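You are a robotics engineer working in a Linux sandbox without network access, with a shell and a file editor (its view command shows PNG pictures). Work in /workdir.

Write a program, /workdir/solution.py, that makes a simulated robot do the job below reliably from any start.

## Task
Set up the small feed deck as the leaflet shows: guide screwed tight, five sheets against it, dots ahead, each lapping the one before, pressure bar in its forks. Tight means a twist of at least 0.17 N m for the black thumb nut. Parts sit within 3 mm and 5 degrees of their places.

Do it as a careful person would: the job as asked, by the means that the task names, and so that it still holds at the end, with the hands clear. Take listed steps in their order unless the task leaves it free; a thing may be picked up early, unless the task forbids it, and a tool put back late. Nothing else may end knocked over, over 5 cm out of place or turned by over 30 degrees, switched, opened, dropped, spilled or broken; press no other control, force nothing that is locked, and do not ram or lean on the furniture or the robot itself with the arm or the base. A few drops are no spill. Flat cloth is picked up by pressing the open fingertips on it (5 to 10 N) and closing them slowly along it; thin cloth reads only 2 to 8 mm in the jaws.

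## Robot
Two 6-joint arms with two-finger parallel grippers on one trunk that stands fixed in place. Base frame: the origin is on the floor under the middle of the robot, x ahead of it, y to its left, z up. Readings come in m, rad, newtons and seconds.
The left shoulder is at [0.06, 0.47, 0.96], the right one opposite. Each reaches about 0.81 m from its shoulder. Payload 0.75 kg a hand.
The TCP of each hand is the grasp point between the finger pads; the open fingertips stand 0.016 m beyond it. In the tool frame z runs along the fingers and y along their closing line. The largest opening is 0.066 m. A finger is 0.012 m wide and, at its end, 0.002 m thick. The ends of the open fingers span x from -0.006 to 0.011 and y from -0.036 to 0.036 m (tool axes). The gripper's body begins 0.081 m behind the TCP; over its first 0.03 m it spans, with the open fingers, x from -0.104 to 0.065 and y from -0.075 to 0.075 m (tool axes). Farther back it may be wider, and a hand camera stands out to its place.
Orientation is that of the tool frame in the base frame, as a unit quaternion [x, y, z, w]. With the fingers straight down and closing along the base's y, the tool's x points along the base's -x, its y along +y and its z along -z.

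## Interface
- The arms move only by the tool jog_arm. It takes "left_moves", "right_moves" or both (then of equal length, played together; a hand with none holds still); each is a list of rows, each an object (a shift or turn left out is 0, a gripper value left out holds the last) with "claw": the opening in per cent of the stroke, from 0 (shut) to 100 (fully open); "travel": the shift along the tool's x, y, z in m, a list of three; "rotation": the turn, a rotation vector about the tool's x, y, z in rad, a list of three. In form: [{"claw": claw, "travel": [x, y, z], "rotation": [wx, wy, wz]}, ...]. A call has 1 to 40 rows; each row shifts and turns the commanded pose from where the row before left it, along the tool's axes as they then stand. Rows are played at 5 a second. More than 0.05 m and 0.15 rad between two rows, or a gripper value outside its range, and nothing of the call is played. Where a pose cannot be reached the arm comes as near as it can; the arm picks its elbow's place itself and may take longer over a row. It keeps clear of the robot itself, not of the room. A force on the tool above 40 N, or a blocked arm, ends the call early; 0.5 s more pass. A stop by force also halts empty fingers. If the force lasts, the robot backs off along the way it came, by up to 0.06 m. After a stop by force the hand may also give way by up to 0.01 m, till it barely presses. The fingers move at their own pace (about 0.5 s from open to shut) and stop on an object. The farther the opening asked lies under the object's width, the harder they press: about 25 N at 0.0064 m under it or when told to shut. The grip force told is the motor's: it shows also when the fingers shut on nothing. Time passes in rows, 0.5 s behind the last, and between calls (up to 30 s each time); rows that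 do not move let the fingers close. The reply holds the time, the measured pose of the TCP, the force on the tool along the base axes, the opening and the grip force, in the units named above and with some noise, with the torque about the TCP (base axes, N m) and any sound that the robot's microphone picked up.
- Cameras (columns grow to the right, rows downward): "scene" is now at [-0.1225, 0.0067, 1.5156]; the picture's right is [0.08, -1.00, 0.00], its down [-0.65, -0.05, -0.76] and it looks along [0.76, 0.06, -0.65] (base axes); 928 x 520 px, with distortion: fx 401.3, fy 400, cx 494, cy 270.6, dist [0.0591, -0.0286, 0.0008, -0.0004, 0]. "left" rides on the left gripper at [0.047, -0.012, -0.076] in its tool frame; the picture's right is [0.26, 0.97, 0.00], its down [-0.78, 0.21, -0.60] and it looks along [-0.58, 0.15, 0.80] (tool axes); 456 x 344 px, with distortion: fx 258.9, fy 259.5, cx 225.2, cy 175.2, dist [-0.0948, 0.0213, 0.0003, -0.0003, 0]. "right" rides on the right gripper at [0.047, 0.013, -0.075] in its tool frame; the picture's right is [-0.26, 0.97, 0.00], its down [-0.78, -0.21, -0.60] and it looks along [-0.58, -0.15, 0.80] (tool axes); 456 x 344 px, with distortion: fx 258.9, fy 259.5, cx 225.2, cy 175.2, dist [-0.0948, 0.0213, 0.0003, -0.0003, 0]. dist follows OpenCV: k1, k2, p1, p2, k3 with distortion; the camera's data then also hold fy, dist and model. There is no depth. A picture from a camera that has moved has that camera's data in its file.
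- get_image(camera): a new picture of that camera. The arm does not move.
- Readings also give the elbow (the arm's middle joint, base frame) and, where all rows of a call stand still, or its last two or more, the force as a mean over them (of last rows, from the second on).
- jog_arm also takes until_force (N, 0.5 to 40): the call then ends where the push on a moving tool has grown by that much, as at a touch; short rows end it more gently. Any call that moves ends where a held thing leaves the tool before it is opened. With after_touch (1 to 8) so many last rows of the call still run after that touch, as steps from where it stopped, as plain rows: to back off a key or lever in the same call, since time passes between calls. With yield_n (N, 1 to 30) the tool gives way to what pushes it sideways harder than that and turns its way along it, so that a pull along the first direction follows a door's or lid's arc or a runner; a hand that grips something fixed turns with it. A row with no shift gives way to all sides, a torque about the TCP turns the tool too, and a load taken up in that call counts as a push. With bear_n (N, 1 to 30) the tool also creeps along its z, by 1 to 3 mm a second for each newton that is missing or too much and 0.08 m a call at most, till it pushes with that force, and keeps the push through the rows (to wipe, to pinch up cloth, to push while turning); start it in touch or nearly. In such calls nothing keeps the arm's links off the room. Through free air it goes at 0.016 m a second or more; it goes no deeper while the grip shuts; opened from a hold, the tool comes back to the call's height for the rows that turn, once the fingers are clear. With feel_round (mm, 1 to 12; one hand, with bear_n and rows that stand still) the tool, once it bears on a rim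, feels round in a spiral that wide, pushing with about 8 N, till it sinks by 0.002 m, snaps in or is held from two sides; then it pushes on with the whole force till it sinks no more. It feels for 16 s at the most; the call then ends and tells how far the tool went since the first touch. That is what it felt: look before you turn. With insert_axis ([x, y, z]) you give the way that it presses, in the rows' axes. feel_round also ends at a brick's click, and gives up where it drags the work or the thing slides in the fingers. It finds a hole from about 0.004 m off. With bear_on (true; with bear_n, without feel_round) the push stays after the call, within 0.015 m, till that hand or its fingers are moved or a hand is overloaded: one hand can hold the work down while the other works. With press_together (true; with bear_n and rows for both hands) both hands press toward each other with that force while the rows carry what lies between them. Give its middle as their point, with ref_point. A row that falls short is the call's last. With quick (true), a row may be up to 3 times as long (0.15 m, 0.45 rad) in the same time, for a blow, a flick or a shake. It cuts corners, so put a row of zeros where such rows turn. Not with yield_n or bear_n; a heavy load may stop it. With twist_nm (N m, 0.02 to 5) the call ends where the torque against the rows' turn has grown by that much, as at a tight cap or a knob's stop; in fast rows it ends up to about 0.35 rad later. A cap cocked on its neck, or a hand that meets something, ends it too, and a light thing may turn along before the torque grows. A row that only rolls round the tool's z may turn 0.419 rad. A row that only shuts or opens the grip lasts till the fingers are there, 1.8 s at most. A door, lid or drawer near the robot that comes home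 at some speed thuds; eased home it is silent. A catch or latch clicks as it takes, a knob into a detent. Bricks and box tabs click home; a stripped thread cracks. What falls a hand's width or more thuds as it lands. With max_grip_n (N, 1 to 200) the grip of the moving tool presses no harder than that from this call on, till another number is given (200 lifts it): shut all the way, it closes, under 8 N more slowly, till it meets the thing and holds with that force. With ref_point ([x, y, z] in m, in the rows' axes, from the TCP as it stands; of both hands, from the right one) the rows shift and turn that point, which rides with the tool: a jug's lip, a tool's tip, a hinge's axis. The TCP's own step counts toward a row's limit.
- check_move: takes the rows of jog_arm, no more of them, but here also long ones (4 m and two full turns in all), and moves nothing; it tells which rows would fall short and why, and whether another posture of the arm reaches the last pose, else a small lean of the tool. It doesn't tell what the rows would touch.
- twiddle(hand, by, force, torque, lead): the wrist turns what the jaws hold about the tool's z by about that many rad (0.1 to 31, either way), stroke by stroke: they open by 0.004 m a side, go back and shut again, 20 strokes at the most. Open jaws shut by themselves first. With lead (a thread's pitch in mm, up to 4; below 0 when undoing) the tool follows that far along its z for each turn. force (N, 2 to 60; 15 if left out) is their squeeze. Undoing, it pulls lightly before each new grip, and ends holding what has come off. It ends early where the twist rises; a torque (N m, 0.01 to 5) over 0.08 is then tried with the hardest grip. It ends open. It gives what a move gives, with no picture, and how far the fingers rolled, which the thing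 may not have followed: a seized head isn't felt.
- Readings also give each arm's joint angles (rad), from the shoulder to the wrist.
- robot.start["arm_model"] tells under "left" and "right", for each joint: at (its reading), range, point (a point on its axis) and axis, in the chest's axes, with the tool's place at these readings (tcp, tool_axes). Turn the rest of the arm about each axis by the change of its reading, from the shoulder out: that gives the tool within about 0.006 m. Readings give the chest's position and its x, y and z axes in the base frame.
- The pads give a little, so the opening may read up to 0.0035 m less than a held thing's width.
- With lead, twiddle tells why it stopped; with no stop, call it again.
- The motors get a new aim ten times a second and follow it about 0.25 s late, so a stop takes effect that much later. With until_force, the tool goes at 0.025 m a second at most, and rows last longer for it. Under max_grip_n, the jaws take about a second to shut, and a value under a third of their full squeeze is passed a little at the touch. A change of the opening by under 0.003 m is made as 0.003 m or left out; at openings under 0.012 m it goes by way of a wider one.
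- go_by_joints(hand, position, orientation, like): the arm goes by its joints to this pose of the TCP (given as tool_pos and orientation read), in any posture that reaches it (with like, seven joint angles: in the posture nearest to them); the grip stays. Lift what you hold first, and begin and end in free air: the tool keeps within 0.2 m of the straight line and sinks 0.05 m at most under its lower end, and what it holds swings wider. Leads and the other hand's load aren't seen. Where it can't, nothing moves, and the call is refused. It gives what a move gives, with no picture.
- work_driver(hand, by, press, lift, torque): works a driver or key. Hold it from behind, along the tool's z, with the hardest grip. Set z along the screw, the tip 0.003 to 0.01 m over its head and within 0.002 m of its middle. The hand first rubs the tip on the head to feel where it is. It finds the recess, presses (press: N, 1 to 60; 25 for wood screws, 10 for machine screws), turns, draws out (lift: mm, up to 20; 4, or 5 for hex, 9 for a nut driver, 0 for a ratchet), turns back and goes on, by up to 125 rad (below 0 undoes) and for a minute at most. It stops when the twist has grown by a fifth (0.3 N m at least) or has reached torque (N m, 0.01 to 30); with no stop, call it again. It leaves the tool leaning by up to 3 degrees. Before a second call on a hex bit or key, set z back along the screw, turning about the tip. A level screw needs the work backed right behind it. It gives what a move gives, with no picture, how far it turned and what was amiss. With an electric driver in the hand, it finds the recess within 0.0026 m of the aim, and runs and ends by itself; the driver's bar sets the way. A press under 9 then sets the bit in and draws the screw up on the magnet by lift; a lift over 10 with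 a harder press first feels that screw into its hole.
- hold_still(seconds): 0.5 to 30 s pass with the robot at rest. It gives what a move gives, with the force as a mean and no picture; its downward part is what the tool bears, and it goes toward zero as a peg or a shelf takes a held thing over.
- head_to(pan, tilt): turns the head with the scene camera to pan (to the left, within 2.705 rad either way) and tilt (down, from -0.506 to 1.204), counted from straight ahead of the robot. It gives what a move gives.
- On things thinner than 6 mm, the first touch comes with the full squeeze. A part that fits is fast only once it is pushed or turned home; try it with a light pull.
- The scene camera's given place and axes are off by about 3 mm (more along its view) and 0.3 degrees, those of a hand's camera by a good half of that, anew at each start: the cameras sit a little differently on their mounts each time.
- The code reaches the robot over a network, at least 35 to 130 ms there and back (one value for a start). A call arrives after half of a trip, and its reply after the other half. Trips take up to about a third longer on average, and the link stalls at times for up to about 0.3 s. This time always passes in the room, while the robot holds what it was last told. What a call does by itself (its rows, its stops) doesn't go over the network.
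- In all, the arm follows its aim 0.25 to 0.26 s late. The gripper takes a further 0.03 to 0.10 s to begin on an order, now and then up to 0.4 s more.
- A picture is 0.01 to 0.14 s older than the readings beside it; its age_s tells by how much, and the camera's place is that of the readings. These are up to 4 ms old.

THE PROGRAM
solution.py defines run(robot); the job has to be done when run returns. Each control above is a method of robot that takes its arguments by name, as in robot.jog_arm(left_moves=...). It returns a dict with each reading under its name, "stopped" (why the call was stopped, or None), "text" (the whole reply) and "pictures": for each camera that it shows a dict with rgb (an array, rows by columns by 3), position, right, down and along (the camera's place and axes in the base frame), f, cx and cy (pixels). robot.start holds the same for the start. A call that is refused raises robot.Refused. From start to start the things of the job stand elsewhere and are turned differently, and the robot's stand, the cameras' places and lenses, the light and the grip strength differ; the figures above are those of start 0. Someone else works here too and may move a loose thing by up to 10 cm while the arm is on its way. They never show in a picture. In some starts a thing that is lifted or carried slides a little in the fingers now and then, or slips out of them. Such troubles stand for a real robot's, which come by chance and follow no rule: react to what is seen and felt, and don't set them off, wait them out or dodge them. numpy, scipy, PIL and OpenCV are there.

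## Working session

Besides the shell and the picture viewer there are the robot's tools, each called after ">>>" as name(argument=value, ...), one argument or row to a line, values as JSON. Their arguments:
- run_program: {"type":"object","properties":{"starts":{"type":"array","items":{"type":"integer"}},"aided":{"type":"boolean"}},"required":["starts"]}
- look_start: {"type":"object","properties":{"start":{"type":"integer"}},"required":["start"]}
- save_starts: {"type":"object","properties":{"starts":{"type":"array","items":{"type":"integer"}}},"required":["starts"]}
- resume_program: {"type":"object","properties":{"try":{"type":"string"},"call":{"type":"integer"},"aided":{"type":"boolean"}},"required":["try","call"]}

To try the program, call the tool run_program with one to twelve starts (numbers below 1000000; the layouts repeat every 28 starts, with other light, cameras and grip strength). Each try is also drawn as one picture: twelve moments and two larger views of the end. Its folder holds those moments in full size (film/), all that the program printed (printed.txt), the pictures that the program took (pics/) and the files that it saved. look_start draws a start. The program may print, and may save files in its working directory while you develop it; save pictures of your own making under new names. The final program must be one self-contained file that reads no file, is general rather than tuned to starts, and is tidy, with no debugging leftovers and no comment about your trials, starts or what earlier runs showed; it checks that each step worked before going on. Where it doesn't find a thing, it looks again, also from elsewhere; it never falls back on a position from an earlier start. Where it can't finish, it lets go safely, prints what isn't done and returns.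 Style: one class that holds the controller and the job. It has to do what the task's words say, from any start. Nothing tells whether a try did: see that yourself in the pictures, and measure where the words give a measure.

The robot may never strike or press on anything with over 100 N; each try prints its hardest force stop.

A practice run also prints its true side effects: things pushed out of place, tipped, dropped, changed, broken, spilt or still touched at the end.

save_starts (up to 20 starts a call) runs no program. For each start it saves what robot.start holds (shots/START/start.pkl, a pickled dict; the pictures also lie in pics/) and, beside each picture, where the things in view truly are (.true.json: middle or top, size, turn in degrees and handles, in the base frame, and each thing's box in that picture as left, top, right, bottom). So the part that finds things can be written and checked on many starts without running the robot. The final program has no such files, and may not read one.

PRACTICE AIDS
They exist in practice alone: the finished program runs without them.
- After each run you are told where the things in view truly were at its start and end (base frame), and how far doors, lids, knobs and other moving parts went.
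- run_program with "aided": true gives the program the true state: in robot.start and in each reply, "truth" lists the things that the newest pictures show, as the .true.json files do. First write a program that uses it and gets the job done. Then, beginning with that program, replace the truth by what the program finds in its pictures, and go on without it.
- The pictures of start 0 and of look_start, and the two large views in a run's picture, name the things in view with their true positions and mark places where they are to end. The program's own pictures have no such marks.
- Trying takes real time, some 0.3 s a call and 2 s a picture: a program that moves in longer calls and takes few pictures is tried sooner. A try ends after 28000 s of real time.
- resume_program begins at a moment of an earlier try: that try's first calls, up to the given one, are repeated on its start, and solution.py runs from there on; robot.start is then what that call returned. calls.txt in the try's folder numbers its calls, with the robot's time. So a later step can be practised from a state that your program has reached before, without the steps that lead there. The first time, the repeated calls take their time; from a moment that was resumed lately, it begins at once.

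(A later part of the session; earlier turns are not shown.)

```bash
cd /workdir && cat job1.py
```

```text
# ---------------------------------------------------------------- what the readings miss

# The error of an arm: its joints' offsets, a shift and turn of its base, a shift of the tool,
# and a shift and turn that hold only near the present posture.
ERROR_SIZES = np.array([0.012, 0.015, 0.015, 0.05, 0.05, 0.05] + [0.007] * 3 + [0.005] * 3 + [0.001] * 3
                       + [0.0007] * 3 + [0.003] * 3)


def error_slopes(pose):
    """How the errors other than the joints' shift and turn the tool."""
    eye, zero = np.eye(3), np.zeros((3, 3))
    lever = np.cross(eye, pose[:3, 3] - [0.45, 0, 0.78]).T
    return np.block([[eye, lever, pose[:3, :3], eye, zero], [zero, eye, zero, zero, eye]])


def true_of(arm, read):
    pose, _ = forward(arm.side, joints_for(arm.side, read) + arm.error[:6])
    return nudged(pose, error_slopes(pose) @ arm.error[6:], pose[:3, 3])


def as_mounted(arm, pose):
    return nudged(pose, -error_slopes(pose) @ arm.error[6:], pose[:3, 3])


def joints_to(arm, target):
    """The joint readings at which the tool truly stands at the target, or as near as it reaches."""
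    return joints_for(arm.side, drawn_in(arm.side, as_mounted(arm, target), WRIST_REACH + 0.005)) - arm.error[:6]


def strain(arm, tool):
    """The cost of a pose for an arm, which grows toward the end of its reach."""
    if np.linalg.norm(wrist_of(arm.side, tool)) > WRIST_REACH + 0.04:
        return np.inf
    pose = as_mounted(arm, tool)
    reach, joints = np.linalg.norm(wrist_of(arm.side, pose)), joints_for(arm.side, pose) - arm.error[:6]
    if reach > WRIST_REACH or np.any(joints < JOINT_LOW) or np.any(joints > JOINT_HIGH):
        return np.inf
    return (max(reach - 0.565, 0) / 0.025) ** 2 + max(abs(joints[5]) - 2, 0)


class FeedDeckJob:
    """Controls both arms and sets up the feed deck."""

    def __init__(self, robot):
        self.robot = robot
        self.arms = [self.new_arm('left', -1), self.new_arm('right', 1)]
        self.deck = None
        self.parts, self.stands = [], []
        self.setbacks = 0

    def new_arm(self, name, side):
        start = self.robot.start
        read = self.reading(start, name)
        mount = inverse(read) @ make_view(start['pictures'][name]).pose
        return SimpleNamespace(name=name, side=side, read=read, aim=read, tool=read, given_mount=mount, mount=mount,
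                               width=start[name + '_gripper_width'], angles=start[name + '_joint angles'],
                               parked=False, aim_known=False, held=None, grip=None, grip_width=None, origin=None,
                               lead=np.zeros(6), error=np.zeros(len(ERROR_SIZES)), doubt=np.diag(ERROR_SIZES ** 2))

    # ------------------------------------------------------------ readings

    @staticmethod
    def reading(reply, name):
        return frame(reply[name + '_tool_pos'], Rotation.from_quat(reply[name + '_orientation']).as_matrix())

    def note(self, arm, read):
        """Takes in a new reading of the tool's pose; what was known only of the old posture fades."""
        step = gap(arm.read, read)
        fade = np.ones(len(ERROR_SIZES))
        fade[-6:] = np.exp(-(np.linalg.norm(step[:3]) + 0.2 * np.linalg.norm(step[3:])) / 0.2)
        arm.error = arm.error * fade
        arm.doubt = arm.doubt * np.outer(fade, fade) + np.diag((1 - fade ** 2) * ERROR_SIZES ** 2)
        arm.read, arm.tool = read, true_of(arm, read)
        if arm.held:
            arm.held.pose = arm.tool @ inverse(arm.grip)

    def take_in(self, arm, reply):
        self.note(arm, self.reading(reply, arm.name))
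        arm.width, arm.angles = reply[arm.name + '_gripper_width'], reply[arm.name + '_joint angles']
        return reply

    @staticmethod
    def holds(arm, kind):
        return max(kind.width - 0.0045, 0.0008) < arm.width < kind.width + 0.004

    # ------------------------------------------------------------ moving

    def play(self, arm, aims, **options):
        """Takes the commanded pose through these poses; a number among them is an opening."""
        rows = []
        for aim in aims:
            if np.isscalar(aim):
                rows.append({'claw': float(np.clip(100 * aim / FULL_OPENING, 0, 100))})
                continue
            for pose in between(arm.aim, aim, 0.049, 0.148):
                step = inverse(arm.aim) @ pose
                rows.append({'travel': step[:3, 3].tolist(), 'rotation': turn_of(step).tolist()})
                arm.aim = pose
        for first in range(0, len(rows), 40):
            reply = self.take_in(arm, self.robot.jog_arm(**{arm.name + '_moves': rows[first:first + 40]}, **options))
            if reply['stopped']:
                self.forget_aim(arm)
                break
        if arm.held and not self.holds(arm, arm.held.kind):
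            part, arm.held = arm.held, None
            part.lost = True
            raise RuntimeError('the %s slipped out of the fingers' % part.kind.name)
        return reply

    @staticmethod
    def forget_aim(arm):
        """After a stop the commanded pose is about where the tool is, and known only roughly."""
        arm.aim, arm.lead, arm.aim_known = arm.read, np.zeros(6), False

    def renew_aim(self, arm):
        """Sets the commanded pose anew. Needs free air."""
        aim = forward(arm.side, joints_for(arm.side, arm.read) + SAG)[0]
        try:
            self.take_in(arm, self.robot.go_by_joints(
                hand=arm.name, position=aim[:3, 3].tolist(), like=list(arm.angles),
                orientation=Rotation.from_matrix(aim[:3, :3]).as_quat().tolist()))
        except self.robot.Refused:
            return
        arm.aim, arm.lead, arm.aim_known = aim, SAG, True

    def steer(self, arm, path, **options):
        """Goes through joint readings, leading each joint by the play that its friction gives it."""
        arm.parked = False
        start = joints = joints_for(arm.side, arm.read)
        way, aims = np.zeros(6), []
        for wanted in path:
            if not np.isscalar(wanted):
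                moving = np.abs(wanted - joints) * JOINT_LEVER > 0.3 * MM
                way, joints = np.where(moving, np.sign(wanted - joints), way), np.where(moving, wanted, joints)
                wanted = forward(arm.side, wanted + arm.lead + way * JOINT_PLAY)[0]
            aims.append(wanted)
        return self.play(arm, aims, **options), start, way

    def glide(self, arm, path, **options):
        """Steers through free air, and learns where the middle of each joint's play now lies."""
        reply, start, way = self.steer(arm, path, **options)
        if reply['stopped']:
            raise RuntimeError('the %s arm was stopped: %s' % (arm.name, reply['stopped']))
        miss = gap(arm.read, arm.aim)
        if np.linalg.norm(miss[:3]) > 0.06 or np.linalg.norm(miss[3:]) > 0.25:
            self.forget_aim(arm)
            raise RuntimeError('the %s arm did not follow' % arm.name)
        joints = joints_for(arm.side, arm.read)
        off = joints_for(arm.side, arm.aim) - joints - arm.lead
        slid = np.clip(way * (joints - start) / JOINT_PLAY - 0.2, 0, 0.8)
        arm.lead = arm.lead + np.where(np.abs(off) > JOINT_PLAY, 0.8 * (off - np.sign(off) * JOINT_PLAY),
                                       slid * (off - way * JOINT_PLAY))
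        return reply

    def follow(self, arm, poses, **options):
        return self.glide(arm, [pose if np.isscalar(pose) else joints_to(arm, pose) for pose in poses], **options)

    def go(self, arm, target, pace=0.035, **options):
        return self.follow(arm, between(arm.tool, target, pace), **options)

    def correction(self, arm, target, weights):
        """Joint readings that mend the tool's error with little movement of the stiffest joints."""
        joints = joints_for(arm.side, arm.read)
        slopes = forward(arm.side, joints)[1] * weights[:, None]
        miss, cost = gap(arm.tool, target) * weights, (8 * JOINT_PLAY * JOINT_LEVER) ** 2
        step = np.linalg.solve(slopes.T @ slopes + np.diag(cost), slopes.T @ miss)
        cost = np.where(np.abs(step) * JOINT_LEVER > 0.4 * MM, cost, 1e3)
        return joints + np.linalg.solve(slopes.T @ slopes + np.diag(cost), slopes.T @ miss)

    def settle(self, arm, target, level=0.7, height=1.0, yaw=1.0, tries=8):
        """Corrects the tool's pose till it is within these limits (mm and degrees); level may be a pair for x and y."""
        weights = 0.7 * MM / np.r_[np.r_[level * np.ones(2), height] * MM, np.radians([1.2, 1.2, yaw])]
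        for attempt in range(tries + 1):
            miss = gap(arm.tool, target) * weights / (0.7 * MM)
            if max(np.hypot(*miss[:2]), abs(miss[2]), np.hypot(*miss[3:5]), abs(miss[5])) < 1 + 0.06 * attempt:
                return True
            if attempt < tries:
                self.glide(arm, [self.correction(arm, target, weights)])
        return False

    def reach(self, arm, target, *limits):
        """Settles the tool at a target that it has to get to."""
        lead = arm.lead
        if not self.settle(arm, target, *limits, tries=10) and np.linalg.norm(gap(arm.tool, target)[:3]) > 3 * MM:
            arm.lead = lead
            self.steer(arm, [joints_for(arm.side, arm.read)])
            raise RuntimeError('the %s hand does not get where it should' % arm.name)

    def stir(self, arm, radius, twist, turns=3):
        """Circles the tool level from the wrist, out to a radius and back, while it twists to and fro."""
        joints = joints_for(arm.side, arm.read)
        slopes = forward(arm.side, joints)[1][[0, 1, 5], 3:]
        shares = np.linspace(0, 1, 9 * turns + 1)[1:]
        reach, angles = radius * np.abs(np.sin(np.pi * shares)) ** 0.7, 2 * np.pi * turns * shares
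        steps = np.c_[reach * np.cos(angles), reach * np.sin(angles), twist * np.sin(1.67 * angles)]
        steps[-1] = 0
        self.steer(arm, [joints + np.r_[0, 0, 0, np.linalg.solve(slopes, step)] for step in steps])

    def travel(self, arm, target):
        """Goes up, across and down to a pose, with the other arm out of the way."""
        for other in self.arms:
            if other is not arm and not other.parked:
                self.park(other)
        self.cross(arm, target)

    def route(self, arm, target, height):
        """The poses of a way up, across at this height or above, and down."""
        stops = [shifted(pose, UP * max(self.ground() + height - pose[2, 3], 0)) for pose in (arm.tool, target)]
        first, last = (np.r_[pose[:3, 3], joints_to(arm, pose)] for pose in stops)
        stops[1:1] = [frame(stop[:3], forward(arm.side, stop[3:])[0][:3, :3])
                      for stop in np.linspace(first, last, int(abs(last[-1] - first[-1]) / 1.7) + 2)[1:-1]]
        across = [pose for start, end in zip(stops, stops[1:]) for pose in between(start, end, 0.03)]
        return between(arm.tool, stops[0], 0.025), [stops[0]] + across, between(stops[-1], target, 0.025)

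    def cross(self, arm, target):
        """Goes up, across and down to a pose; what the hand holds is carried no higher than it must be."""
        step, heights, points = gap(arm.tool, target), [0.125], hand_points(arm.width)[0]
        if np.linalg.norm(step[:2]) < 0.015 and np.linalg.norm(step[3:]) < 0.15:
            heights = [0.0]
        elif arm.held:
            heights = np.arange(0.06, 0.16, 0.012)
            points = np.vstack([points, carry(inverse(arm.grip), outline_of(arm.held.solids, 15 * MM))])
        for height in heights:
            up, across, down = self.route(arm, target, height)
            if all(distances(self.obstacles(arm.held), carry(pose, points)).min() > 0.016 for pose in across):
                break
        if not arm.aim_known:
            self.follow(arm, up)
            self.renew_aim(arm)
            up = []
        self.follow(arm, up + across + down)

    def park(self, arm):
        self.cross(arm, frame([0.3, -0.52 * arm.side, 1.08], DOWN))
        arm.parked = True

    def ground(self):
        return TABLE_HEIGHT if self.deck is None else self.deck[2, 3]

    # ------------------------------------------------------------ looking

    def look(self, arm):
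        """A picture from the hand's camera, with the pose that this camera truly has."""
        view = make_view(self.robot.get_image(camera=arm.name)['pictures'][arm.name])
        self.note(arm, view.pose @ inverse(arm.given_mount))
        view.pose = arm.tool @ arm.mount
        hide_fingers(view, arm.mount, arm.width)
        return view

    def bodies(self, but=None):
        """The board, the stands of the sheets, and the parts whose places are known."""
        parts = [(part.solids, part.pose) for part in self.parts if part is not but and not part.lost]
        return [(BOARD, self.deck)] + self.stands + parts

    def obstacles(self, but=None):
        if self.deck is None:
            return []
        return [(DECK, self.deck), (LEAFLET[0], self.deck @ LEAFLET[1]), (ARM_PLATE, np.eye(4))] + self.bodies(but)

    def other_hand(self, arm):
        return [(hand_solids(other.width), other.tool) for other in self.arms if other is not arm and not other.parked]

    def locate_hand(self, arm, view):
        """Corrects the arm's errors by how the deck lies in a picture of its camera."""
        pivot, others = arm.tool[:3, 3], self.bodies() + self.other_hand(arm)
        deck = [(DECK, self.deck)] + [(part.solids, part.pose) for part in self.parts if part.landmark]
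        slopes = np.c_[forward(arm.side, joints_for(arm.side, arm.tool))[1], error_slopes(arm.tool)]
        spread = slopes @ arm.doubt @ slopes.T
        angle = np.sqrt(np.trace(spread[3:, 3:]))
        step, reaches = np.zeros(6), (7, 4, 2.5, 2)
        if angle > 0.015:
            aim = search_aim(view, deck, others, min(3 * angle, 0.15))
            step, reaches = np.r_[np.cross(aim, pivot - view.pose[:3, 3]), aim], (12, 10, 8, 6, 4, 2.5, 2)
        fit = fit_edges(view, deck, others, pivot, spread, reaches, step=step, along=True)
        if fit.share < 0.58 or fit.count < 30:
            return False
        gain = arm.doubt @ slopes.T @ np.linalg.inv(spread)
        wanted, before = inverse(nudged(np.eye(4), fit.step, pivot)) @ arm.tool, arm.error
        for _ in range(3):
            arm.error = before + gain @ (gap(true_of(arm, arm.read), wanted) + slopes @ (arm.error - before))
        arm.doubt = arm.doubt - gain @ (spread - fit.spread) @ gain.T
        self.note(arm, arm.read)
        view.pose = arm.tool @ arm.mount
        return True

    def viewpoint(self, arm, point, height, swing=0.0, pitch=0.0, roll=0.0):
        """A pose with the tool this high over the board from which the hand's camera sees a point."""
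        way = point - shoulder_of(arm.side)
        axes = tool_axes(np.arctan2(way[1], way[0]) + swing, pitch, roll)
        along, offset = axes @ arm.mount[:3, 2], axes @ arm.mount[:3, 3]
        eye = point + along * (self.ground() + height + offset[2] - point[2]) / along[2]
        pose = drawn_in(arm.side, frame(eye - offset, axes), WRIST_REACH - 0.01)
        return shifted(pose, UP * max(PLATE_TOP + 0.05 - pose[2, 3], 0) * (pose[0, 3] < PLATE_FRONT + 0.13))

    def observe(self, point, height=0.125, swing=0.0):
        """A picture of a point from the nearer hand; the one that is out already counts as a little nearer."""
        arm = min(self.arms, key=lambda arm: np.linalg.norm(point - shoulder_of(arm.side)) + 0.1 * arm.parked)
        self.travel(arm, self.viewpoint(arm, point, height, swing))
        view = self.look(arm)
        self.locate_hand(arm, view)
        return view

    def calibrate(self, arm):
        """Learns where the camera sits on the hand, and how the arm's readings err, from views of the deck."""
        shots, mounts = [], [arm.given_mount]
        middle = carry(self.deck, [0.01, 0, BED * MM])
        for height, swing, pitch, roll in ((0.2, 0, 0, 0), (0.14, 0.5, 0.3, 0), (0.16, -0.5, -0.1, 0.15), (0.14, 0, 0.2, -0.25)):
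            self.travel(arm, self.viewpoint(arm, middle, height, swing * arm.side, pitch, roll * arm.side))
            self.take_in(arm, self.robot.hold_still(seconds=0.5))
            shots.append(make_view(self.robot.get_image(camera=arm.name)['pictures'][arm.name]))
            mounts.append(inverse(arm.read) @ shots[-1].pose)
        arm.given_mount = nudged(mounts[0], np.mean([gap(mounts[0], mount) for mount in mounts], 0), mounts[0][:3, 3])
        arm.mount = mount_from_fingers(shots, arm.given_mount)
        seen = 0
        for view in shots:
            self.note(arm, view.pose @ inverse(arm.given_mount))
            view.pose = arm.tool @ arm.mount
            hide_fingers(view, arm.mount, arm.width)
            seen += self.locate_hand(arm, view)
        return seen >= 3

    def overview(self, pan=0.0, tilt=0.95):
        """A picture from the head with both arms out of the way."""
        for arm in self.arms:
            if not arm.parked:
                self.park(arm)
        self.robot.head_to(pan=pan, tilt=tilt)
        return make_view(self.robot.get_image(camera='scene')['pictures']['scene'])

    def deck_in(self, view):
        """The pose of the deck in a picture from the head, or None."""
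        guess, best = frame([0.48, 0, TABLE_HEIGHT]), (0, None)
        for pose in search_level(view, DECK, guess, [], (0.2, 0.3), np.radians([0, -5, 5, -10, 10]), 3, width=2.0):
            fit = fit_edges(view, [(DECK, pose)], [(BOARD, pose)] + self.parts_on_deck(pose), pose[:3, 3],
                            spread_of(20, 15, 0.2, 4), (5, 4, 3, 2, 2), 6 * MM, along=True)
            if fit.share > 0.45 and fit.count > best[0]:
                found = nudged(pose, fit.step, pose[:3, 3])
                best = fit.count, frame(found[:3, 3], about('z', yaw_of(found)))
        return best[1]

    def on_deck(self):
        known = [part for part in self.parts if not part.lost]
        return [part for part in known if distances([(DECK_BLOCK, self.deck)], part.pose[None, :3, 3]) < 0.035
                and part.pose[2, 3] > self.ground() + 0.03]

    def parts_on_deck(self, deck):
        return [(part.solids, deck @ inverse(self.deck) @ part.pose) for part in self.on_deck()]

    def find_deck(self):
        """Finds the deck from the head, if need be with the head turned; what lies on a shifted deck goes along."""
        for pan, tilt in ((0.0, 0.95), (0.2, 0.85), (-0.2, 1.05)):
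            view = self.overview(pan, tilt)
            deck = self.deck_in(view)
            if deck is None:
                continue
            if self.deck is None:
                self.deck = deck
            elif np.linalg.norm(gap(self.deck, deck)[:2]) > 0.012 or abs(gap(self.deck, deck)[5]) > 0.04:
                deck[2, 3] = self.ground()
                for part in self.on_deck():
                    part.pose = deck @ inverse(self.deck) @ part.pose
                self.deck = deck
                for arm in self.arms:
                    arm.doubt = arm.doubt + np.diag(ERROR_SIZES ** 2 * (np.arange(len(ERROR_SIZES)) >= 6))
            return view
        raise RuntimeError('the deck was not found')
```

```bash
cd /workdir && cat job2.py
```

```text
    # ------------------------------------------------------------ finding the parts

    def fit_part(self, part, view, pose, spread, reaches):
        """How well a part fits a picture near a pose, and the pose that fits best."""
        others = [(DECK, self.deck)] + self.bodies(part)
        fit = fit_edges(view, [(part.solids, pose)], others, pose[:3, 3], spread, reaches, 2 * MM)
        return (fit.share if fit.count >= 20 else 0.0), nudged(pose, fit.step, pose[:3, 3])

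    def resting(self, part, pose, view):
        """How a part that a picture shows at this pose would lie on the things under it."""
        middle, axes = pose[:3, 3], about('z', yaw_of(pose))
        sight, outline = middle - view.pose[:3, 3], outline_of(part.solids, 2.5 * MM)
        offsets = (outline - np.clip(outline, -2.5 * MM, 2.5 * MM) * [1, 1, 0]) @ axes.T
        for _ in range(2):
            tops = np.maximum(tops_under([(DECK, self.deck)] + self.bodies(part), middle + offsets), self.ground())
            height, *slopes = linprog([1, *offsets[:, :2].mean(0)], -np.c_[np.ones(len(offsets)), offsets[:, :2]],
                                      offsets[:, 2] - tops, bounds=[(None, None), (-0.7, 0.7), (-0.7, 0.7)]).x
            middle = middle + sight * (height - middle[2]) / sight[2]
        return frame(middle, turn(np.arctan([slopes[1], -slopes[0], 0])) @ axes)

    def spot(self, part, view, guesses, least):
        """Takes the pose of a part from the best of some guesses, the first by preference, if a picture bears it out."""
        if not guesses:
            return False
        near = is_near(view, guesses[0])
        spread = spread_of(4, 0.5, 0.3, 1) if part.kind.round else spread_of(4, 2, 2 if near else 0.7, 3)
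        fits = [self.fit_part(part, view, guess, spread, (7, 5, 3, 2, 2) if near else (3, 2.5, 2, 2)) for guess in guesses]
        share, pose = max(fits, key=lambda fit: fit[0] + 0.04 * (fit is fits[0]))
        rest = self.resting(part, pose, view)
        if abs(rest[2, 3] - pose[2, 3]) < 4 * MM:
            rest_share, rest = self.fit_part(part, view, rest, spread_of(3, 0.3, 0.3, 2), (4, 3, 2, 2))
            share, pose = (rest_share, rest) if rest_share > share - 0.05 else (share, pose)
        if share >= least:
            part.pose, part.lost = pose, False
        return share >= least

    def recognise(self, part, view):
        """Whether a picture from a hand shows a part about where it is thought to lie; notes where exactly."""
        guesses = search_level(view, part.solids, part.pose, [(DECK, self.deck)] + self.bodies(part), (0.015, 0.015),
                               np.radians([0] if part.kind.round else (0, -3, 3)))
        part.lost = not self.spot(part, view, [part.pose] + guesses, 0.5)
        return not part.lost

    def scan(self, part, view, middle, span, yaws):
        """Guesses for a part that lies within a span of a point, on the board or on the deck."""
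        yaws, pose = np.radians([0] if part.kind.round else yaws), self.deck @ part.kind.lying
        pose[:2, 3] = middle[:2]
        taken = [(DECK_BLOCK, self.deck)] + self.bodies(part)[1:]
        guesses = search_level(view, part.solids, pose, [(BOARD, self.deck)], span, yaws, 4, taken + part.decoys)
        if part.pose is not None and distances([(DECK_BLOCK, self.deck)], pose[None, :3, 3]) < 0.08:
            pose = self.deck @ pose_at(0, 0, BELT + 3 - outline_of(part.solids, 1.0)[:, 2].min() / MM)
            for stuff in ('bed', 'belt'):
                ground = [box((-400, 400), (-400, 400), (0, BED), stuff)], self.deck
                guesses += search_level(view, part.solids, pose, [ground], (0.15, 0.15), yaws, 4, part.decoys)
        return guesses

    def outlooks(self, last):
        """Pictures that may show a lost part, each with the middle and the span of what to search in it."""
        view = self.overview()
        points = [carry(self.deck, [x, y, 0]) for y in (-0.24, 0.24, 0, -0.36) for x in (-0.09, 0.1)]
        if last is not None:
            point = np.r_[last[:2, 3], self.ground() + 0.02]
            yield view, point, (0.12, 0.12)
            yield self.observe(point, 0.16), point, (0.12, 0.12)
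        yield view, self.deck[:3, 3], WHOLE_BOARD
        for point in points:
            yield self.observe(point, 0.16), point, (0.12, 0.12)

    def search(self, part):
        """Looks for a lost part from the head and from the hands: about where it last was, and all over the board."""
        turned = 0 if part.pose is None else np.degrees(yaw_of(inverse(self.deck) @ part.pose))
        for view, middle, span in self.outlooks(part.pose):
            guesses = self.scan(part, view, middle, span, (0, -4, 4) if span == WHOLE_BOARD else turned + np.arange(-44, 45, 4))
            if self.spot(part, view, [self.resting(part, guess, view) for guess in guesses] + guesses, 0.68):
                if self.recognise(part, self.observe(part.pose[:3, 3])):
                    return
                part.decoys.append((NUT, shifted(part.pose, -7 * MM * UP)))
        raise RuntimeError('the %s was not found' % part.kind.name)

    def survey(self):
        """Finds the deck and what parts the head can see, and calibrates both hands."""
        self.deck, self.parts, self.stands = None, [], []
        view = self.find_deck()
        for kind, count in ((KINDS.sheet, 5), (KINDS.bar, 1), (KINDS.guide, 1), (KINDS.nut, 2)):
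            for _ in range(count):
                part = SimpleNamespace(kind=kind, solids=kind.solids, pose=None, lost=True, task=None, landmark=False,
                                       decoys=[], bad_grips=[])
                self.parts.append(part)
                self.spot(part, view, self.scan(part, view, self.deck[:3, 3], WHOLE_BOARD, (0, -4, 4)), 0.68)
        self.stands = [(STAND, frame([*part.pose[:2, 3], self.ground()], self.deck[:3, :3]))
                       for part in self.parts if part.kind is KINDS.sheet and not part.lost]
        for arm in self.arms:
            if not self.calibrate(arm):
                raise RuntimeError('the %s hand could not see the deck' % arm.name)

    def lies_at(self, part, place):
        """Looks, from up to three sides, whether a part that is thought to be near a place lies within its limits."""
        if part.lost or np.linalg.norm(gap(part.pose, place)[:3]) > 0.012:
            return False
        misses = []
        for swing in (0, 0.5, -0.5):
            part.lost = False
            if self.recognise(part, self.observe(part.pose[:3, 3], swing=swing)):
                misses.append(gap(place, part.pose))
                part.pose = nudged(place, np.mean(misses, 0), place[:3, 3])
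                excess = misfit(part.kind, part.pose, place)
                if excess < 1 or excess > 2.5 or len(misses) > 1:
                    return excess < 1
        part.lost = not misses
        return False

    def confirm(self, part, place):
        part.pose = place
        if not self.lies_at(part, place):
            raise RuntimeError('the %s does not lie at its place' % part.kind.name)

    # ------------------------------------------------------------ planning

    def clear(self, tool, opening, part, pose):
        """Whether the hand keeps off all things, with the part at this pose."""
        points, margins = hand_points(opening)
        itself = [] if any(arm.held is part for arm in self.arms) else [(part.solids, pose)]
        return bool(np.all(distances(self.obstacles(part) + itself, carry(tool, points)) > margins))

    def cheapest(self, arm, part, grip, poses, opening):
        """Of some poses of a part, each with its cost, the best at which an arm can hold it by a grip."""
        priced = [(cost + strain(arm, pose @ grip), pose) for cost, pose in poses]
        for cost, pose in sorted(priced, key=lambda pair: pair[0]):
            if cost < np.inf and self.clear(pose @ grip, opening, part, pose):
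                return cost, pose
        return np.inf, None

    def plan_move(self, part, pose, place):
        """The best arm and grip that take a part from a pose to a place."""
        kind, best = part.kind, SimpleNamespace(cost=np.inf)
        starts, ends = [(cost, pose @ way) for cost, way in kind.ways], [(cost, place @ way) for cost, way in kind.releases]
        for cost, grip in sorted(kind.grips, key=lambda pair: pair[0]):
            cost += sum(2.0 for bad in part.bad_grips if np.linalg.norm(gap(bad, grip)[:3]) < 5 * MM)
            for arm in self.arms:
                first, start = self.cheapest(arm, part, grip, starts, kind.opening) if cost < best.cost else (np.inf, None)
                if cost + first < best.cost:
                    second, end = self.cheapest(arm, part, grip, ends, kind.release)
                    if cost + first + second < best.cost:
                        best = SimpleNamespace(cost=cost + first + second, arm=arm, grip=grip, start=start, end=end,
                                               place=place, staged=False)
        return best

    def plan(self, part, place):
        """The first move on a part's way to its place: straight there, or to a stage where it is gripped anew."""
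        best = self.plan_move(part, part.pose, place)
        for stage in [self.deck @ stage for stage in part.kind.stages]:
            outline = carry(stage, outline_of(part.solids, 10 * MM))
            if best.cost > STAGING_COST and distances(self.bodies(part)[1:], outline).min() > 4 * MM:
                first = self.plan_move(part, part.pose, stage)
                first.cost += STAGING_COST
                first.cost += self.plan_move(part, stage, place).cost if first.cost < best.cost else 0
                if first.cost < best.cost:
                    best, first.staged = first, True
        return best

    def part_for(self, task, kind, place):
        """The part that was chosen for a task, at first the spare one that is easiest to bring there; found if lost."""
        if not any(part.task == task for part in self.parts):
            spare = [part for part in self.parts if part.kind is kind and part.task is None]
            min(spare, key=lambda part: np.inf if part.lost else min(self.plan_move(part, part.pose, place).cost, 99)).task = task
        part = next(part for part in self.parts if part.task == task)
        if part.lost:
            self.search(part)
        return part

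    # ------------------------------------------------------------ picking up and putting down

    def set_opening(self, arm, opening, **options):
        return self.play(arm, [opening], **options)

    def vantage(self, tool, part):
        """A pose above a grip from which the hand's camera sees what it grips."""
        pose = shifted(tool, 0.05 * (UP - 0.8 * tool[:3, 2] * [1, 1, 0]))
        return pose if self.clear(shifted(pose, -0.01 * UP), FULL_OPENING, part, part.pose) else shifted(tool, 0.05 * UP)

    def let_go(self, arm, opening):
        """Opens the fingers, draws them up and opens them all the way."""
        arm.held = None
        self.set_opening(arm, opening)
        self.follow(arm, between(arm.tool, shifted(arm.tool, 0.05 * UP), 0.012) + [FULL_OPENING])

    def come_down(self, arm, target, opening):
        """Takes the empty hand, with this opening, down to a pose from just above it."""
        self.follow(arm, [opening] + between(arm.tool, shifted(target, 0.02 * UP), 0.02))
        self.settle(arm, shifted(target, 0.018 * UP), 1.5, 3, 1.5)
        self.go(arm, shifted(target, 0.003 * UP), 0.007)
        self.reach(arm, target, 1.0, 0.8, 1.0)

    def pick(self, part, plan):
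        """Looks at a part from just above, grips it and lifts it."""
        arm, kind = plan.arm, part.kind
        part.pose = plan.start
        self.travel(arm, self.vantage(part.pose @ plan.grip, part))
        view = self.look(arm)
        self.locate_hand(arm, view)
        if not self.recognise(part, view):
            raise RuntimeError('the %s is not where it should be' % kind.name)
        part.bad_grips.append(plan.grip)
        self.come_down(arm, part.pose @ plan.grip, kind.opening)
        spread = spread_of(1.5, 0.3 if kind.round else 1.5, 0.3, 0.7)
        share, pose = self.fit_part(part, self.look(arm), part.pose, spread, (5, 3, 2, 2))
        if share > 0.35:
            part.pose = pose
            self.reach(arm, part.pose @ plan.grip, 1.0, 0.8, 1.0)
        spare = carry(inverse(part.pose) @ arm.tool, hand_points(kind.opening)[0])[:, 2].min()
        if kind is KINDS.sheet and spare > 0:
            self.steer(arm, [joints_to(arm, shifted(arm.tool, -(spare + 1.2 * MM) * UP))])
        if share > 0.35 or kind.round:
            self.set_opening(arm, 0.0, max_grip_n=kind.force)
        if not self.holds(arm, kind):
            part.lost = True
            raise RuntimeError('the %s was not between the fingers' % kind.name)
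        part.bad_grips.pop()
        arm.held, arm.grip, arm.origin = part, inverse(part.pose) @ arm.tool, (part.pose, arm.tool)
        self.go(arm, shifted(arm.tool, 0.025 * UP), 0.008)

    def check_hold(self, arm):
        """Finds where the held part now sits in the fingers, and where the hand truly is."""
        part, view = arm.held, self.look(arm)
        self.locate_hand(arm, view)
        axes, pivot = np.kron(np.eye(2), part.pose[:3, :3]), carry(arm.tool, PAD)
        play, slide = (axes @ np.diag((np.array(sizes) * np.repeat([MM, np.pi / 180], 3)) ** 2) @ axes.T
                       for sizes in (part.kind.play, np.maximum(part.kind.play, (5, 0, 5, 0, 8, 0))))
        usual, slid = (fit_edges(view, [(part.solids, part.pose)], [(DECK, self.deck)] + self.bodies(part), pivot, spread,
                                 reaches, 2 * MM)
                       for spread, reaches in ((play, (6, 4, 3, 2, 2)), (slide, (22, 16, 12, 8, 5, 3, 2, 2))))
        fit = slid if slid.share > usual.share + 0.15 and slid.count > max(usual.count, 60) else usual
        if fit.count >= 15:
            part.pose = nudged(part.pose, fit.step, pivot)
            arm.grip = inverse(part.pose) @ arm.tool

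    def allow_for_slide(self, plan):
        """Chooses anew how to put the held part down, if it no longer sits in the fingers as planned."""
        arm, part, slide = plan.arm, plan.arm.held, gap(plan.grip, plan.arm.grip)
        if np.linalg.norm(slide[:3]) > 5 * MM or np.linalg.norm(slide[3:]) > 0.08:
            ends = [(cost, plan.place @ way) for cost, way in part.kind.releases]
            cost, plan.end = self.cheapest(arm, part, arm.grip, ends, part.kind.release)
            if cost == np.inf:
                raise RuntimeError('the %s sits askew in the fingers' % part.kind.name)
            plan.grip = arm.grip
            self.travel(arm, shifted(plan.end @ arm.grip, 0.032 * UP))

    def lower(self, arm, place, heights, level=0.8, yaw=0.5, prying=0.7):
        """Takes the held part down through these heights (mm) over a place; tells whether nothing held it up.

        A part that is held up stops the hand, or pries the fingers apart by more than prying (mm).
        """
        lead = arm.lead
        for height in heights:
            target = shifted(place @ arm.grip, height * MM * UP)
            self.settle(arm, target, level, 1.0, yaw, tries=2)
            short = np.linalg.norm(gap(arm.tool, target)[:3]) > 4.5 * MM and not self.settle(arm, target, 3, 3, 2, tries=2)
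            if short or arm.width > arm.grip_width + prying * MM:
                arm.lead = lead
                self.steer(arm, [joints_for(arm.side, arm.read)])
                return False
        return True

    def insert(self, arm, place, heights, *limits):
        if not self.lower(arm, place, heights, *limits):
            raise RuntimeError('the %s is held up on its way down' % arm.held.kind.name)

    def put_down(self, arm, pose):
        """Lowers the held part to a pose, or till it meets what is under it, and lets go."""
        part = arm.held
        self.lower(arm, pose, (18, 12, 7, 3, 0.5), 1.2, 1.0)
        self.let_go(arm, part.kind.release)

    def fetch(self, part, place):
        """Gets a part into the hand that can fit it, and holds it over its place."""
        for _ in range(3):
            plan = self.plan(part, place)
            if plan.cost == np.inf:
                part.lost = True
                raise RuntimeError('no hand can take the %s to its place' % part.kind.name)
            self.pick(part, plan)
            plan.arm.grip_width = plan.arm.width
            self.travel(plan.arm, shifted(plan.end @ plan.arm.grip, 0.032 * UP))
            self.check_hold(plan.arm)
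            self.allow_for_slide(plan)
            if not plan.staged:
                return plan
            self.put_down(plan.arm, plan.end)
            part.pose = plan.place
        raise RuntimeError('the %s could not be passed on' % part.kind.name)
```

```bash
cd /workdir && cat job3.py main.py
```

```text
    # ------------------------------------------------------------ the guide

    def fit_guide(self):
        """Stirs the guide on the tops of the studs till both holes take them, and lowers it onto the bed."""
        place = self.deck @ GUIDE_PLACE
        guide = self.part_for('guide', KINDS.guide, place)
        if not self.lies_at(guide, place):
            guide.solids = GUIDE
            arm = self.fetch(guide, place).arm
            aim = place @ pose_at((0, 0, 2, -2)[self.setbacks % 4], 0, 0)
            self.insert(arm, aim, (26, 23, 20.5, 18), 0.8, 0.4, 1.5)
            for height, radius in ((16, 2.0), (14.5, 3.0), (13, 3.5)):
                self.stir(arm, radius * MM, 0.012)
                self.insert(arm, aim, [height], 1.5, 0.8, 2.0)
            self.insert(arm, place, (10, 7, 4, 0.5), 2.0, 1.0)
            self.let_go(arm, guide.kind.release)
            guide.solids = FITTED_GUIDE
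            self.confirm(guide, place)
        guide.solids, guide.pose = FITTED_GUIDE, place

    # ------------------------------------------------------------ the nuts

    def set_nut(self, stud):
        """Puts a nut on the tip of a stud, where it drops onto the start of the thread."""
        top, start = self.deck @ pose_at(*stud, STUD_TOP), self.deck @ pose_at(*stud, BED + PLATE + THREAD)
        nut = self.part_for(stud, KINDS.nut, top)
        nut.turns = 0.0
        if self.lies_at(nut, start):
            return
        plan = self.fetch(nut, top)
        arm = plan.arm

        def sunk():
            return (top[2, 3] - nut.pose[2, 3]) / MM

        for _ in range(4):
            self.go(arm, shifted(plan.end @ arm.grip, 0.012 * UP), 0.01)
            self.check_hold(arm)
            self.insert(arm, plan.end, (9, 6, 3), 0.6, 3)
            self.steer(arm, [joints_to(arm, shifted(arm.tool, -depth * MM * UP)) for depth in (3, 6, 9)])
            if sunk() < 4:
                down = (-UP @ arm.tool[:3, :3]).tolist()
                self.play(arm, [arm.aim] * 5, bear_n=5, feel_round=4, insert_axis=down)
                self.forget_aim(arm)
            if sunk() >= 4:
                break
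        else:
            raise RuntimeError('the nut did not find its stud')
        self.let_go(arm, nut.kind.release)
        self.confirm(nut, start)

    def plan_strokes(self, nut):
        """The arm and the grip that turn a nut farthest at a stroke, and the headings between which they do."""
        pace = np.radians(3)
        best, headings = SimpleNamespace(cost=np.inf), np.arange(-70, 71) * pace
        for arm in self.arms:
            outward = nut.pose[:3, 3] - shoulder_of(arm.side)
            middle = np.argmin(np.abs(headings - np.arctan2(outward[1], outward[0]) + yaw_of(nut.pose)))
            for pitch, floor in STROKE_GRIPS:
                grip, ends = grip_at(-2 if pitch == 0 else 0, 0, floor, 0, pitch), []
                for way in (1, -1):
                    count = 0
                    for heading in headings[middle::way][:42 if pitch == 0 else 23]:
                        tool = nut.pose @ frame(axes=about('z', heading)) @ grip
                        if strain(arm, tool) == np.inf or not self.clear(tool, nut.kind.release, nut, nut.pose):
                            break
                        count += 1
                    ends.append(headings[middle] + way * pace * (count - 1))
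                cost = 230 / (ends[0] - ends[1]) + 2 * pitch + 20 * floor if ends[0] > ends[1] + 0.4 else np.inf
                if cost < best.cost:
                    best = SimpleNamespace(cost=cost, arm=arm, grip=grip, first=ends[0], last=ends[1])
        return best

    def swing(self, nut, plan, heading, pace=0.13):
        """The tool's poses on its way round a nut to a heading."""
        now = self.heading_on(nut, plan)
        return [nut.pose @ frame(axes=about('z', angle)) @ plan.grip
                for angle in np.linspace(now, heading, int(abs(heading - now) / pace) + 2)[1:]]

    @staticmethod
    def heading_on(nut, plan):
        middle = (plan.first + plan.last) / 2
        return middle + yaw_of(frame(axes=about('z', -middle)) @ inverse(nut.pose) @ plan.arm.tool @ inverse(plan.grip))

    def take_nut(self, nut, plan, heading):
        """Opens the fingers, swings them round a nut to a heading and grips it there."""
        for _ in range(3):
            poses = self.swing(nut, plan, heading)
            self.follow(plan.arm, [nut.kind.release] + poses)
            self.reach(plan.arm, poses[-1], 1.6, 1.6, 4)
            self.set_opening(plan.arm, 0.0, max_grip_n=nut.kind.force)
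            if self.holds(plan.arm, nut.kind):
                return
        raise RuntimeError('the nut was not between the fingers')

    def stroke(self, nut, plan, angle, pace=0.13, **options):
        """Turns the gripped nut clockwise by up to this angle; gives the twist at the end, or None after a stop."""
        start = self.heading_on(nut, plan)
        poses = self.swing(nut, plan, max(start - angle, plan.last), pace)
        reply = self.steer(plan.arm, [joints_to(plan.arm, pose) for pose in poses], **options)[0]
        if reply['stopped'] and 'torque' not in reply['stopped']:
            raise RuntimeError('the turning of the nut was stopped: ' + reply['stopped'])
        nut.turns += (start - self.heading_on(nut, plan)) / (2 * np.pi)
        return None if reply['stopped'] else reply[plan.arm.name + '_wrist_torque'][2]

    def screw_nut(self, stud):
        """Runs a nut down stroke by stroke till it is snug, and then twists it tight with a fresh grip."""
        seat = self.deck @ pose_at(*stud, BED + PLATE)
        nut = next(part for part in self.parts if part.task == stud)
        nut.pose, nut.lost = seat, False
        plan = self.plan_strokes(nut)
        if plan.cost == np.inf:
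            raise RuntimeError('no hand can turn the nut')

        def follow_thread():
            nut.pose = shifted(seat, max(THREAD - nut.turns, 1) * MM * UP)

        follow_thread()
        arm, start = plan.arm, nut.pose @ frame(axes=about('z', plan.first)) @ plan.grip
        self.travel(arm, self.vantage(start, nut))
        self.locate_hand(arm, self.look(arm))
        self.come_down(arm, start, nut.kind.release)
        friction, twist, limit = [0.08], 0.0, max(nut.turns + 0.7, THREAD + 1.7)
        while twist < TIGHT or nut.turns < THREAD - 1:
            if nut.turns > limit:
                raise RuntimeError('the nut does not come tight')
            follow_thread()
            self.take_nut(nut, plan, plan.first)
            twist, idle = 0.0, self.stroke(nut, plan, 2 * np.pi, twist_nm=SNUG)
            if idle is None:
                self.take_nut(nut, plan, min(max(self.heading_on(nut, plan), plan.last + 0.7), plan.first))
                twist = (self.stroke(nut, plan, 0.5, 0.05) or 0.0) - np.median(friction)
            elif nut.turns < THREAD - 1:
                friction.append(idle)
        self.let_go(arm, nut.kind.release)
        self.confirm(nut, seat)
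        nut.pose, nut.landmark = seat, True

    # ------------------------------------------------------------ the sheets and the bar

    def sheet_place(self, number):
        """Against the guide, with the tail at a red mark and the front edge on the sheet before."""
        lap = np.degrees(np.arcsin(SHEET_THICKNESS / SHEET_STEP)) if number else 0.0
        return self.deck @ pose_at(TAILS[number] + SHEET_HALF_WIDTH, SHEET_Y, BELT, -90) @ raised_ways([0], [lap])[0][1]

    def push_sheet(self, sheet, place):
        """Pushes a sheet that lies a little short of its place ahead by its tail, with the shut fingertips."""
        short, aside = (inverse(self.deck)[:3, :3] @ gap(sheet.pose, place)[:3])[:2]
        if sheet.lost or not 1.2 * MM < short < 0.012 or abs(aside) > 2.4 * MM or abs(gap(sheet.pose, place)[5]) > 0.06:
            return False
        level = frame([*sheet.pose[:2, 3], self.ground() + BELT * MM], about('z', yaw_of(sheet.pose)))
        options = [(cost + strain(arm, level @ tip), arm, level @ tip) for cost, tip in PUSH_TIPS for arm in self.arms
                   if self.clear(level @ tip, 0.0, sheet, sheet.pose)]
        cost, arm, start = min(options, key=lambda option: option[0], default=(np.inf, None, None))
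        if cost == np.inf:
            return False
        self.travel(arm, self.vantage(start, sheet))
        self.locate_hand(arm, self.look(arm))
        self.come_down(arm, start, 0.0)
        for left in (2.5, 1.0, 0.0):
            end = shifted(start, (PUSH_GAP * MM + short - left * MM) * self.deck[:3, 0])
            self.settle(arm, end, (0.5, 2), 1.5, 2, tries=3)
        self.go(arm, start, 0.004)
        self.let_go(arm, 0.0)
        sheet.pose = place
        return True

    def lay_sheet(self, number):
        """Lays a sheet against the guide with its tail at a red mark, lapping the one before."""
        place = self.sheet_place(number)
        sheet = self.part_for(number, KINDS.sheet, place)
        if self.lies_at(sheet, place):
            return
        if self.push_sheet(sheet, place):
            return self.confirm(sheet, place)
        plan = self.fetch(sheet, place)
        arm, aside = plan.arm, shifted(plan.end, -2 * MM * self.deck[:3, 1])
        self.insert(arm, aside, (20, 12, 6), 1.2, 0.8, 2)
        self.check_hold(arm)
        self.insert(arm, aside, [1.5], 1.0, 0.6, 2)
        self.reach(arm, plan.end @ arm.grip, (0.6, 1.0), 1.4, 0.6)
        self.let_go(arm, sheet.kind.release)
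        self.confirm(sheet, place)

    def fit_bar(self):
        """Lowers the pressure bar into both forks."""
        place = self.deck @ BAR_PLACE
        bar = self.part_for('bar', KINDS.bar, place)
        if self.lies_at(bar, place):
            return
        plan = self.fetch(bar, place)
        self.insert(plan.arm, plan.end, (26, 20), 0.8, 0.3)
        self.check_hold(plan.arm)
        self.insert(plan.arm, plan.end, (17, 14), 0.7, 0.3)
        self.insert(plan.arm, plan.end, (10, 6, 3, 1), 1.2, 0.5)
        self.let_go(plan.arm, bar.kind.release)
        self.confirm(bar, place)

    # ------------------------------------------------------------ the whole job

    def free_hands(self):
        """Puts back what a hand still holds, and draws the hands up."""
        for arm in self.arms:
            if arm.held:
                pose, tool = arm.origin
                self.go(arm, shifted(arm.tool, 0.03 * UP), 0.01)
                self.travel(arm, shifted(tool, 0.03 * UP))
                arm.grip = inverse(pose) @ tool
                self.put_down(arm, shifted(pose, 2 * MM * UP))
            elif arm.tool[2, 3] < self.ground() + 0.1:
                self.let_go(arm, min(arm.width + 0.016, FULL_OPENING))

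    def attempt(self, step, *arguments):
        """Tries a step till it works; after a setback it first frees the hands and looks at the deck anew."""
        for self.setbacks in range(ATTEMPTS):
            try:
                if self.setbacks:
                    self.free_hands()
                    self.find_deck()
                step(*arguments)
                return True
            except (RuntimeError, self.robot.Refused) as setback:
                print('Setback: %s.' % setback)
        return False

    def steps(self):
        steps = [('finding the deck and the parts', self.survey), ('the guide on its studs', self.fit_guide)]
        for name, stud in zip(('far', 'near'), STUDS):
            steps += [('the %s nut on its stud' % name, self.set_nut, stud), ('the %s nut tight' % name, self.screw_nut, stud)]
        steps += [('sheet %d' % (number + 1), self.lay_sheet, number) for number in range(len(TAILS))]
        return steps + [('the pressure bar in its forks', self.fit_bar)]

    def withdraw(self):
        self.free_hands()
        for arm in self.arms:
            if not arm.parked:
                self.park(arm)

    def run(self):
        steps = self.steps()
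        while steps and self.attempt(*steps[0][1:]):
            steps.pop(0)
        self.attempt(self.withdraw)
        print('Not done: %s.' % ', '.join(step[0] for step in steps) if steps else 'The feed deck is set up.')


def run(robot):
    FeedDeckJob(robot).run()
```

```bash
cd /workdir && cat devlib.py full.py
```

```text
# ================================================================ development only
import pickle, time, copy, traceback, os
np.set_printoptions(suppress=True, precision=2, linewidth=200)
LOG = []      # pictures
STATE = {'calls': 0}
_print = print
TRACE = open('trace.txt', 'w')


def print(*a, loud=False, **k):
    _print(*a, file=TRACE, flush=True, **k)
    if loud or STATE.get('loud', True) or str(a[0]).startswith(('Setback', 'Not done', 'The feed')):
        _print(*a, **k)


def mm(pose):
    return np.r_[pose[:3, 3] * 1000, np.degrees(turn_of(pose))]


def gmm(a, b):
    g = gap(a, b)
    return np.r_[g[:3] * 1000, np.degrees(g[3:])]


class Spy:
    def __init__(self, robot):
        self._r = robot
        self.start = robot.start
        self.Refused = robot.Refused
        self.last = robot.start
        self.truth = robot.start.get('truth')

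    def __getattr__(self, name):
        f = getattr(self._r, name)

        def call(**kw):
            r = f(**kw)
            STATE['calls'] += 1
            if 'truth' in r:
                self.truth = r['truth']
            if name == 'get_image':
                LOG.append(dict(call=STATE['calls'], cam=kw['camera'], picture=r['pictures'][kw['camera']], truth=r.get('truth'), fits=[],
                                last={k: v for k, v in self.last.items() if k not in ('pictures', 'truth', 'text')}))
            elif 'time_s' in r:
                self.last = r
                if r.get('stopped'):
                    print('   [%d] %s stopped: %s' % (STATE['calls'], name, r['stopped']))
                if 'sound' in r and r['sound']:
                    print('   [%d] sound: %s' % (STATE['calls'], r['sound']))
            return r
        return call


_fit_edges = fit_edges


def fit_edges(view, fitted, others, pivot, spread, *a, **k):
    r = _fit_edges(view, fitted, others, pivot, spread, *a, **k)
    for i in range(len(LOG) - 1, max(-1, len(LOG) - 8), -1):
        e = LOG[i]
        if e['picture']['rgb'].shape == view.rgb.shape and np.array_equal(e['picture']['rgb'][::40, ::40], view.rgb[::40, ::40]):
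            name = next((n for n in ('DECK', 'GUIDE', 'FITTED_GUIDE', 'NUT', 'SHEET', 'BAR') if len(globals()[n]) == len(fitted[0][0]) and np.allclose(globals()[n][0].high, fitted[0][0][0].high)), '?')
            e['fits'].append(dict(name=name, pose=view.pose.copy(), hidden=view.hidden, fitted=copy.deepcopy([p for _, p in fitted]), step=r.step, share=r.share, count=r.count,
                                  pivot=np.array(pivot), spread=spread,
                                  px=(r.edges.pixels + r.edges.normals * (r.offsets - r.misses)[:, None]) if hasattr(r, 'edges') else np.zeros((0, 2)), good=getattr(r, 'good', [])))
            if STATE.get('verbose', True):
                print('      pic %d %s fit %s share %.2f n %d rms %.2f step %s sd %s' % (i, e['cam'], name, r.share, r.count, r.rms, np.r_[r.step[:3] * 1000, np.degrees(r.step[3:])],
                      np.sqrt(np.diag(r.spread)) * np.r_[[1000] * 3, [57.3] * 3]))
            break
    return r


def checkpoint(job, name):
    state = {k: v for k, v in vars(job).items() if k != 'robot'}
    pickle.dump((STATE['calls'], state), open('ck_%s.pkl' % name, 'wb'))
    print('== checkpoint %s at call %d, t %.0f' % (name, STATE['calls'], job.robot.last['time_s']))


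def restore(cls, robot, path):
    job = cls.__new__(cls)
    STATE['calls'], state = pickle.load(open(path, 'rb'))
    vars(job).update(state)
    job.robot = robot
    for p in job.parts:
        p.kind = getattr(KINDS, p.kind.name)
    return job


def part_of(job, name, i=0):
    return [p for p in job.parts if p.kind.name == name][i]


def ondeck(job, pose):
    return mm(inverse(job.deck) @ pose)


def truth_of(job, name, near=None):
    T = [t for t in (job.robot.truth or []) if name in t['name']]
    if near is not None:
        T.sort(key=lambda t: np.linalg.norm(np.array(t['centre']) - near))
    return T


def run(robot):
    spy = Spy(robot)
    t0 = time.process_time()
    try:
        dev_run(spy)
    except Exception:
        print(traceback.format_exc()[-700:], loud=True)
    finally:
        pickle.dump(LOG, open('log.pkl', 'wb'))
        print('calls %d pictures %d cpu %.0f t %.0f' % (STATE['calls'], len(LOG), time.process_time() - t0, spy.last['time_s']), loud=True)


def tr(job, name, near=None):
    return [(t['centre'], t['yaw'], t['tilt']) for t in truth_of(job, name, near)[:1]]


RESUME = None
DROPS = {}
UPTO = 99
STATE['verbose'] = True
STATE['loud'] = False


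def report(job):
    for p in job.parts:
        if not p.lost and job.deck is not None:
            print('   %s %s %s' % (p.kind.name, p.task, ondeck(job, p.pose)))


def traced(cls, names):
    def wrap(name):
        f = getattr(cls, name)

        def g(self, *a, **k):
            c0 = STATE['calls']
            try:
                r = f(self, *a, **k)
            except Exception as e:
                print('  [%d-%d] %s raised %s' % (c0, STATE['calls'], name, e))
                raise
            extra = ''
            arm = next((x for x in a if isinstance(x, SimpleNamespace) and hasattr(x, 'side')), None)
            if name == 'settle':
                extra = '%s %s' % (r, gmm(a[1], arm.tool))
            elif name in ('plan',):
                extra = 'inf' if r.cost == np.inf else '%s cost %.1f staged %s grip %s end %s' % (r.arm.name, r.cost, r.staged, mm(r.grip), ondeck(self, r.end))
            elif name == 'plan_strokes':
                extra = 'inf' if r.cost == np.inf else '%s pitch %.0f from %.0f to %.0f' % (r.arm.name, np.degrees(np.arccos(-r.grip[2, 2])), np.degrees(r.first), np.degrees(r.last))
            elif name == 'stroke':
                p = a[1]
                last = self.robot.last
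                extra = 'turns %.2f %s %s w %.1f miss %s F %s T %s' % (a[0].turns, r, [(t['centre'][2], t['yaw']) for t in truth_of(self, 'nut', a[0].pose[:3, 3])[:0]], 1000 * p.arm.width, 1000 * ((p.arm.tool @ inverse(p.grip))[:3, 3] - a[0].pose[:3, 3]), last[p.arm.name + '_wrist_force'], last[p.arm.name + '_wrist_torque'])
            elif name in ('check_hold', 'lower'):
                last = self.robot.last
                extra = str(r) + ' held %s w %.1f F %s' % (ondeck(self, arm.held.pose), 1000 * arm.width, last[arm.name + '_wrist_force'])
            elif name in ('recognise', 'lies_at', 'search', 'push_sheet') and a[0].pose is not None:
                extra = '%s %s %s' % (r, a[0].kind.name, ondeck(self, a[0].pose))
                if self.robot.truth:
                    e = held_error(self, None, a[0])
                    extra += ' err %s' % (e if e is None else e.round(1))
            elif name in ('droop', 'locate_hand'):
                extra = str(r)
            print('  [%d-%d] %s %s' % (c0, STATE['calls'], name, extra))
            return r
        setattr(cls, name, g)
    for name in names:
        wrap(name)


traced(FeedDeckJob, 'settle plan plan_strokes stroke check_hold lower recognise lies_at pick let_go search free_hands travel push_sheet'.split())


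CENTRE = dict(guide=(0, 0, 10.5), nut=(0, 0, 7), sheet=(0, 0, 1.3), bar=(0, 0, 0))
_play = FeedDeckJob.play


def held_error(job, arm, part):
    c = carry(part.pose, np.array(CENTRE[part.kind.name]) * MM)
    T = truth_of(job, part.kind.name, c)
    d = [t for t in (job.robot.truth or []) if t['name'] == 'small feed deck']
    if d:
        STATE['deck_off'] = np.array(d[0]['centre']) - carry(job.deck, [0, 0, 0.038])
    if not T or np.linalg.norm(T[0]['centre'] - c) > 0.2:
        return None
    return np.r_[(T[0]['centre'] - c - STATE.get('deck_off', 0)) * 1000, T[0]['tilt'], np.degrees(np.arccos(min(part.pose[2, 2], 1))), T[0]['yaw'], np.degrees(yaw_of(part.pose))]


def play(self, arm, aims, **options):
    part = arm.held
    try:
        return _play(self, arm, aims, **options)
    finally:
        if part and self.robot.truth:
            e = held_error(self, arm, part)
            if e is not None:
                print('         held %d %s err %s w %.1f z %.0f' % (STATE['calls'], part.kind.name, e.round(1), 1000 * arm.width, ondeck(self, part.pose)[2]))


FeedDeckJob.play = play


_steer = FeedDeckJob.steer


def steer(self, arm, path, **options):
    lead = arm.lead
    r = _steer(self, arm, path, **options)
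    J = [j for j in path if not np.isscalar(j)]
    if J:
        now = joints_for(arm.side, arm.read)
        f = lambda v: str((1000 * v).round().astype(int).tolist()).replace(' ', '')
        print('         steer %d want %s miss %s lead %s way %s reach %.0f' % (STATE['calls'], f(J[-1] - r[1]), f(now - J[-1]), f(lead), f(r[2] / 1000), 1000 * np.linalg.norm(wrist_of(arm.side, arm.aim))))
    return r


FeedDeckJob.steer = steer


def verdict(job):
    job.overview()
    T = job.robot.truth
    if not T:
        return
    d = [t for t in T if t['name'] == 'small feed deck'][0]
    D = frame([d['centre'][0], d['centre'][1], 0.736], about('z', yaw_of(job.deck)))
    out = []
    for name, places in (('guide', [(2.0, 78.5, 46)]), ('nut', [(47.4, 90, 46), (-77.6, 90, 46)]), ('bar', [(107.3, 0, 66.5)]),
                         ('sheet', [(100 - 45 * k, -30, 44 if k else 42) for k in range(5)])):
        P = [carry(inverse(D), t['centre']) * 1000 for t in T if name in t['name']]
        for place in places:
            if P:
                e = min((p - place for p in P), key=np.linalg.norm)
                out.append('%s%s' % (name[0], '.' if np.hypot(*e[:2]) < 1.5 and abs(e[2]) < 1.2 else str(e.round().astype(int).tolist()).replace(' ', '')))
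            else:
                out.append(name[0] + '?')
    print(' '.join(out), loud=True)


def dev_run(robot):
    job, first = FeedDeckJob(robot) if not RESUME else restore(FeedDeckJob, robot, RESUME[0]), RESUME[1] if RESUME else 0
    steps = job.steps()
    done = []
    for i, step in list(enumerate(steps))[first:UPTO]:
        print('#### step %d %s' % (i, step[0]))
        if not job.attempt(*step[1:]):
            break
        done.append(i)
        if i == 0:
            print('deck', mm(job.deck))
            report(job)
        checkpoint(job, str(i + 1))
    job.attempt(job.withdraw)
    report(job)
    print('done', done[-1:], loud=True)
    verdict(job)
```

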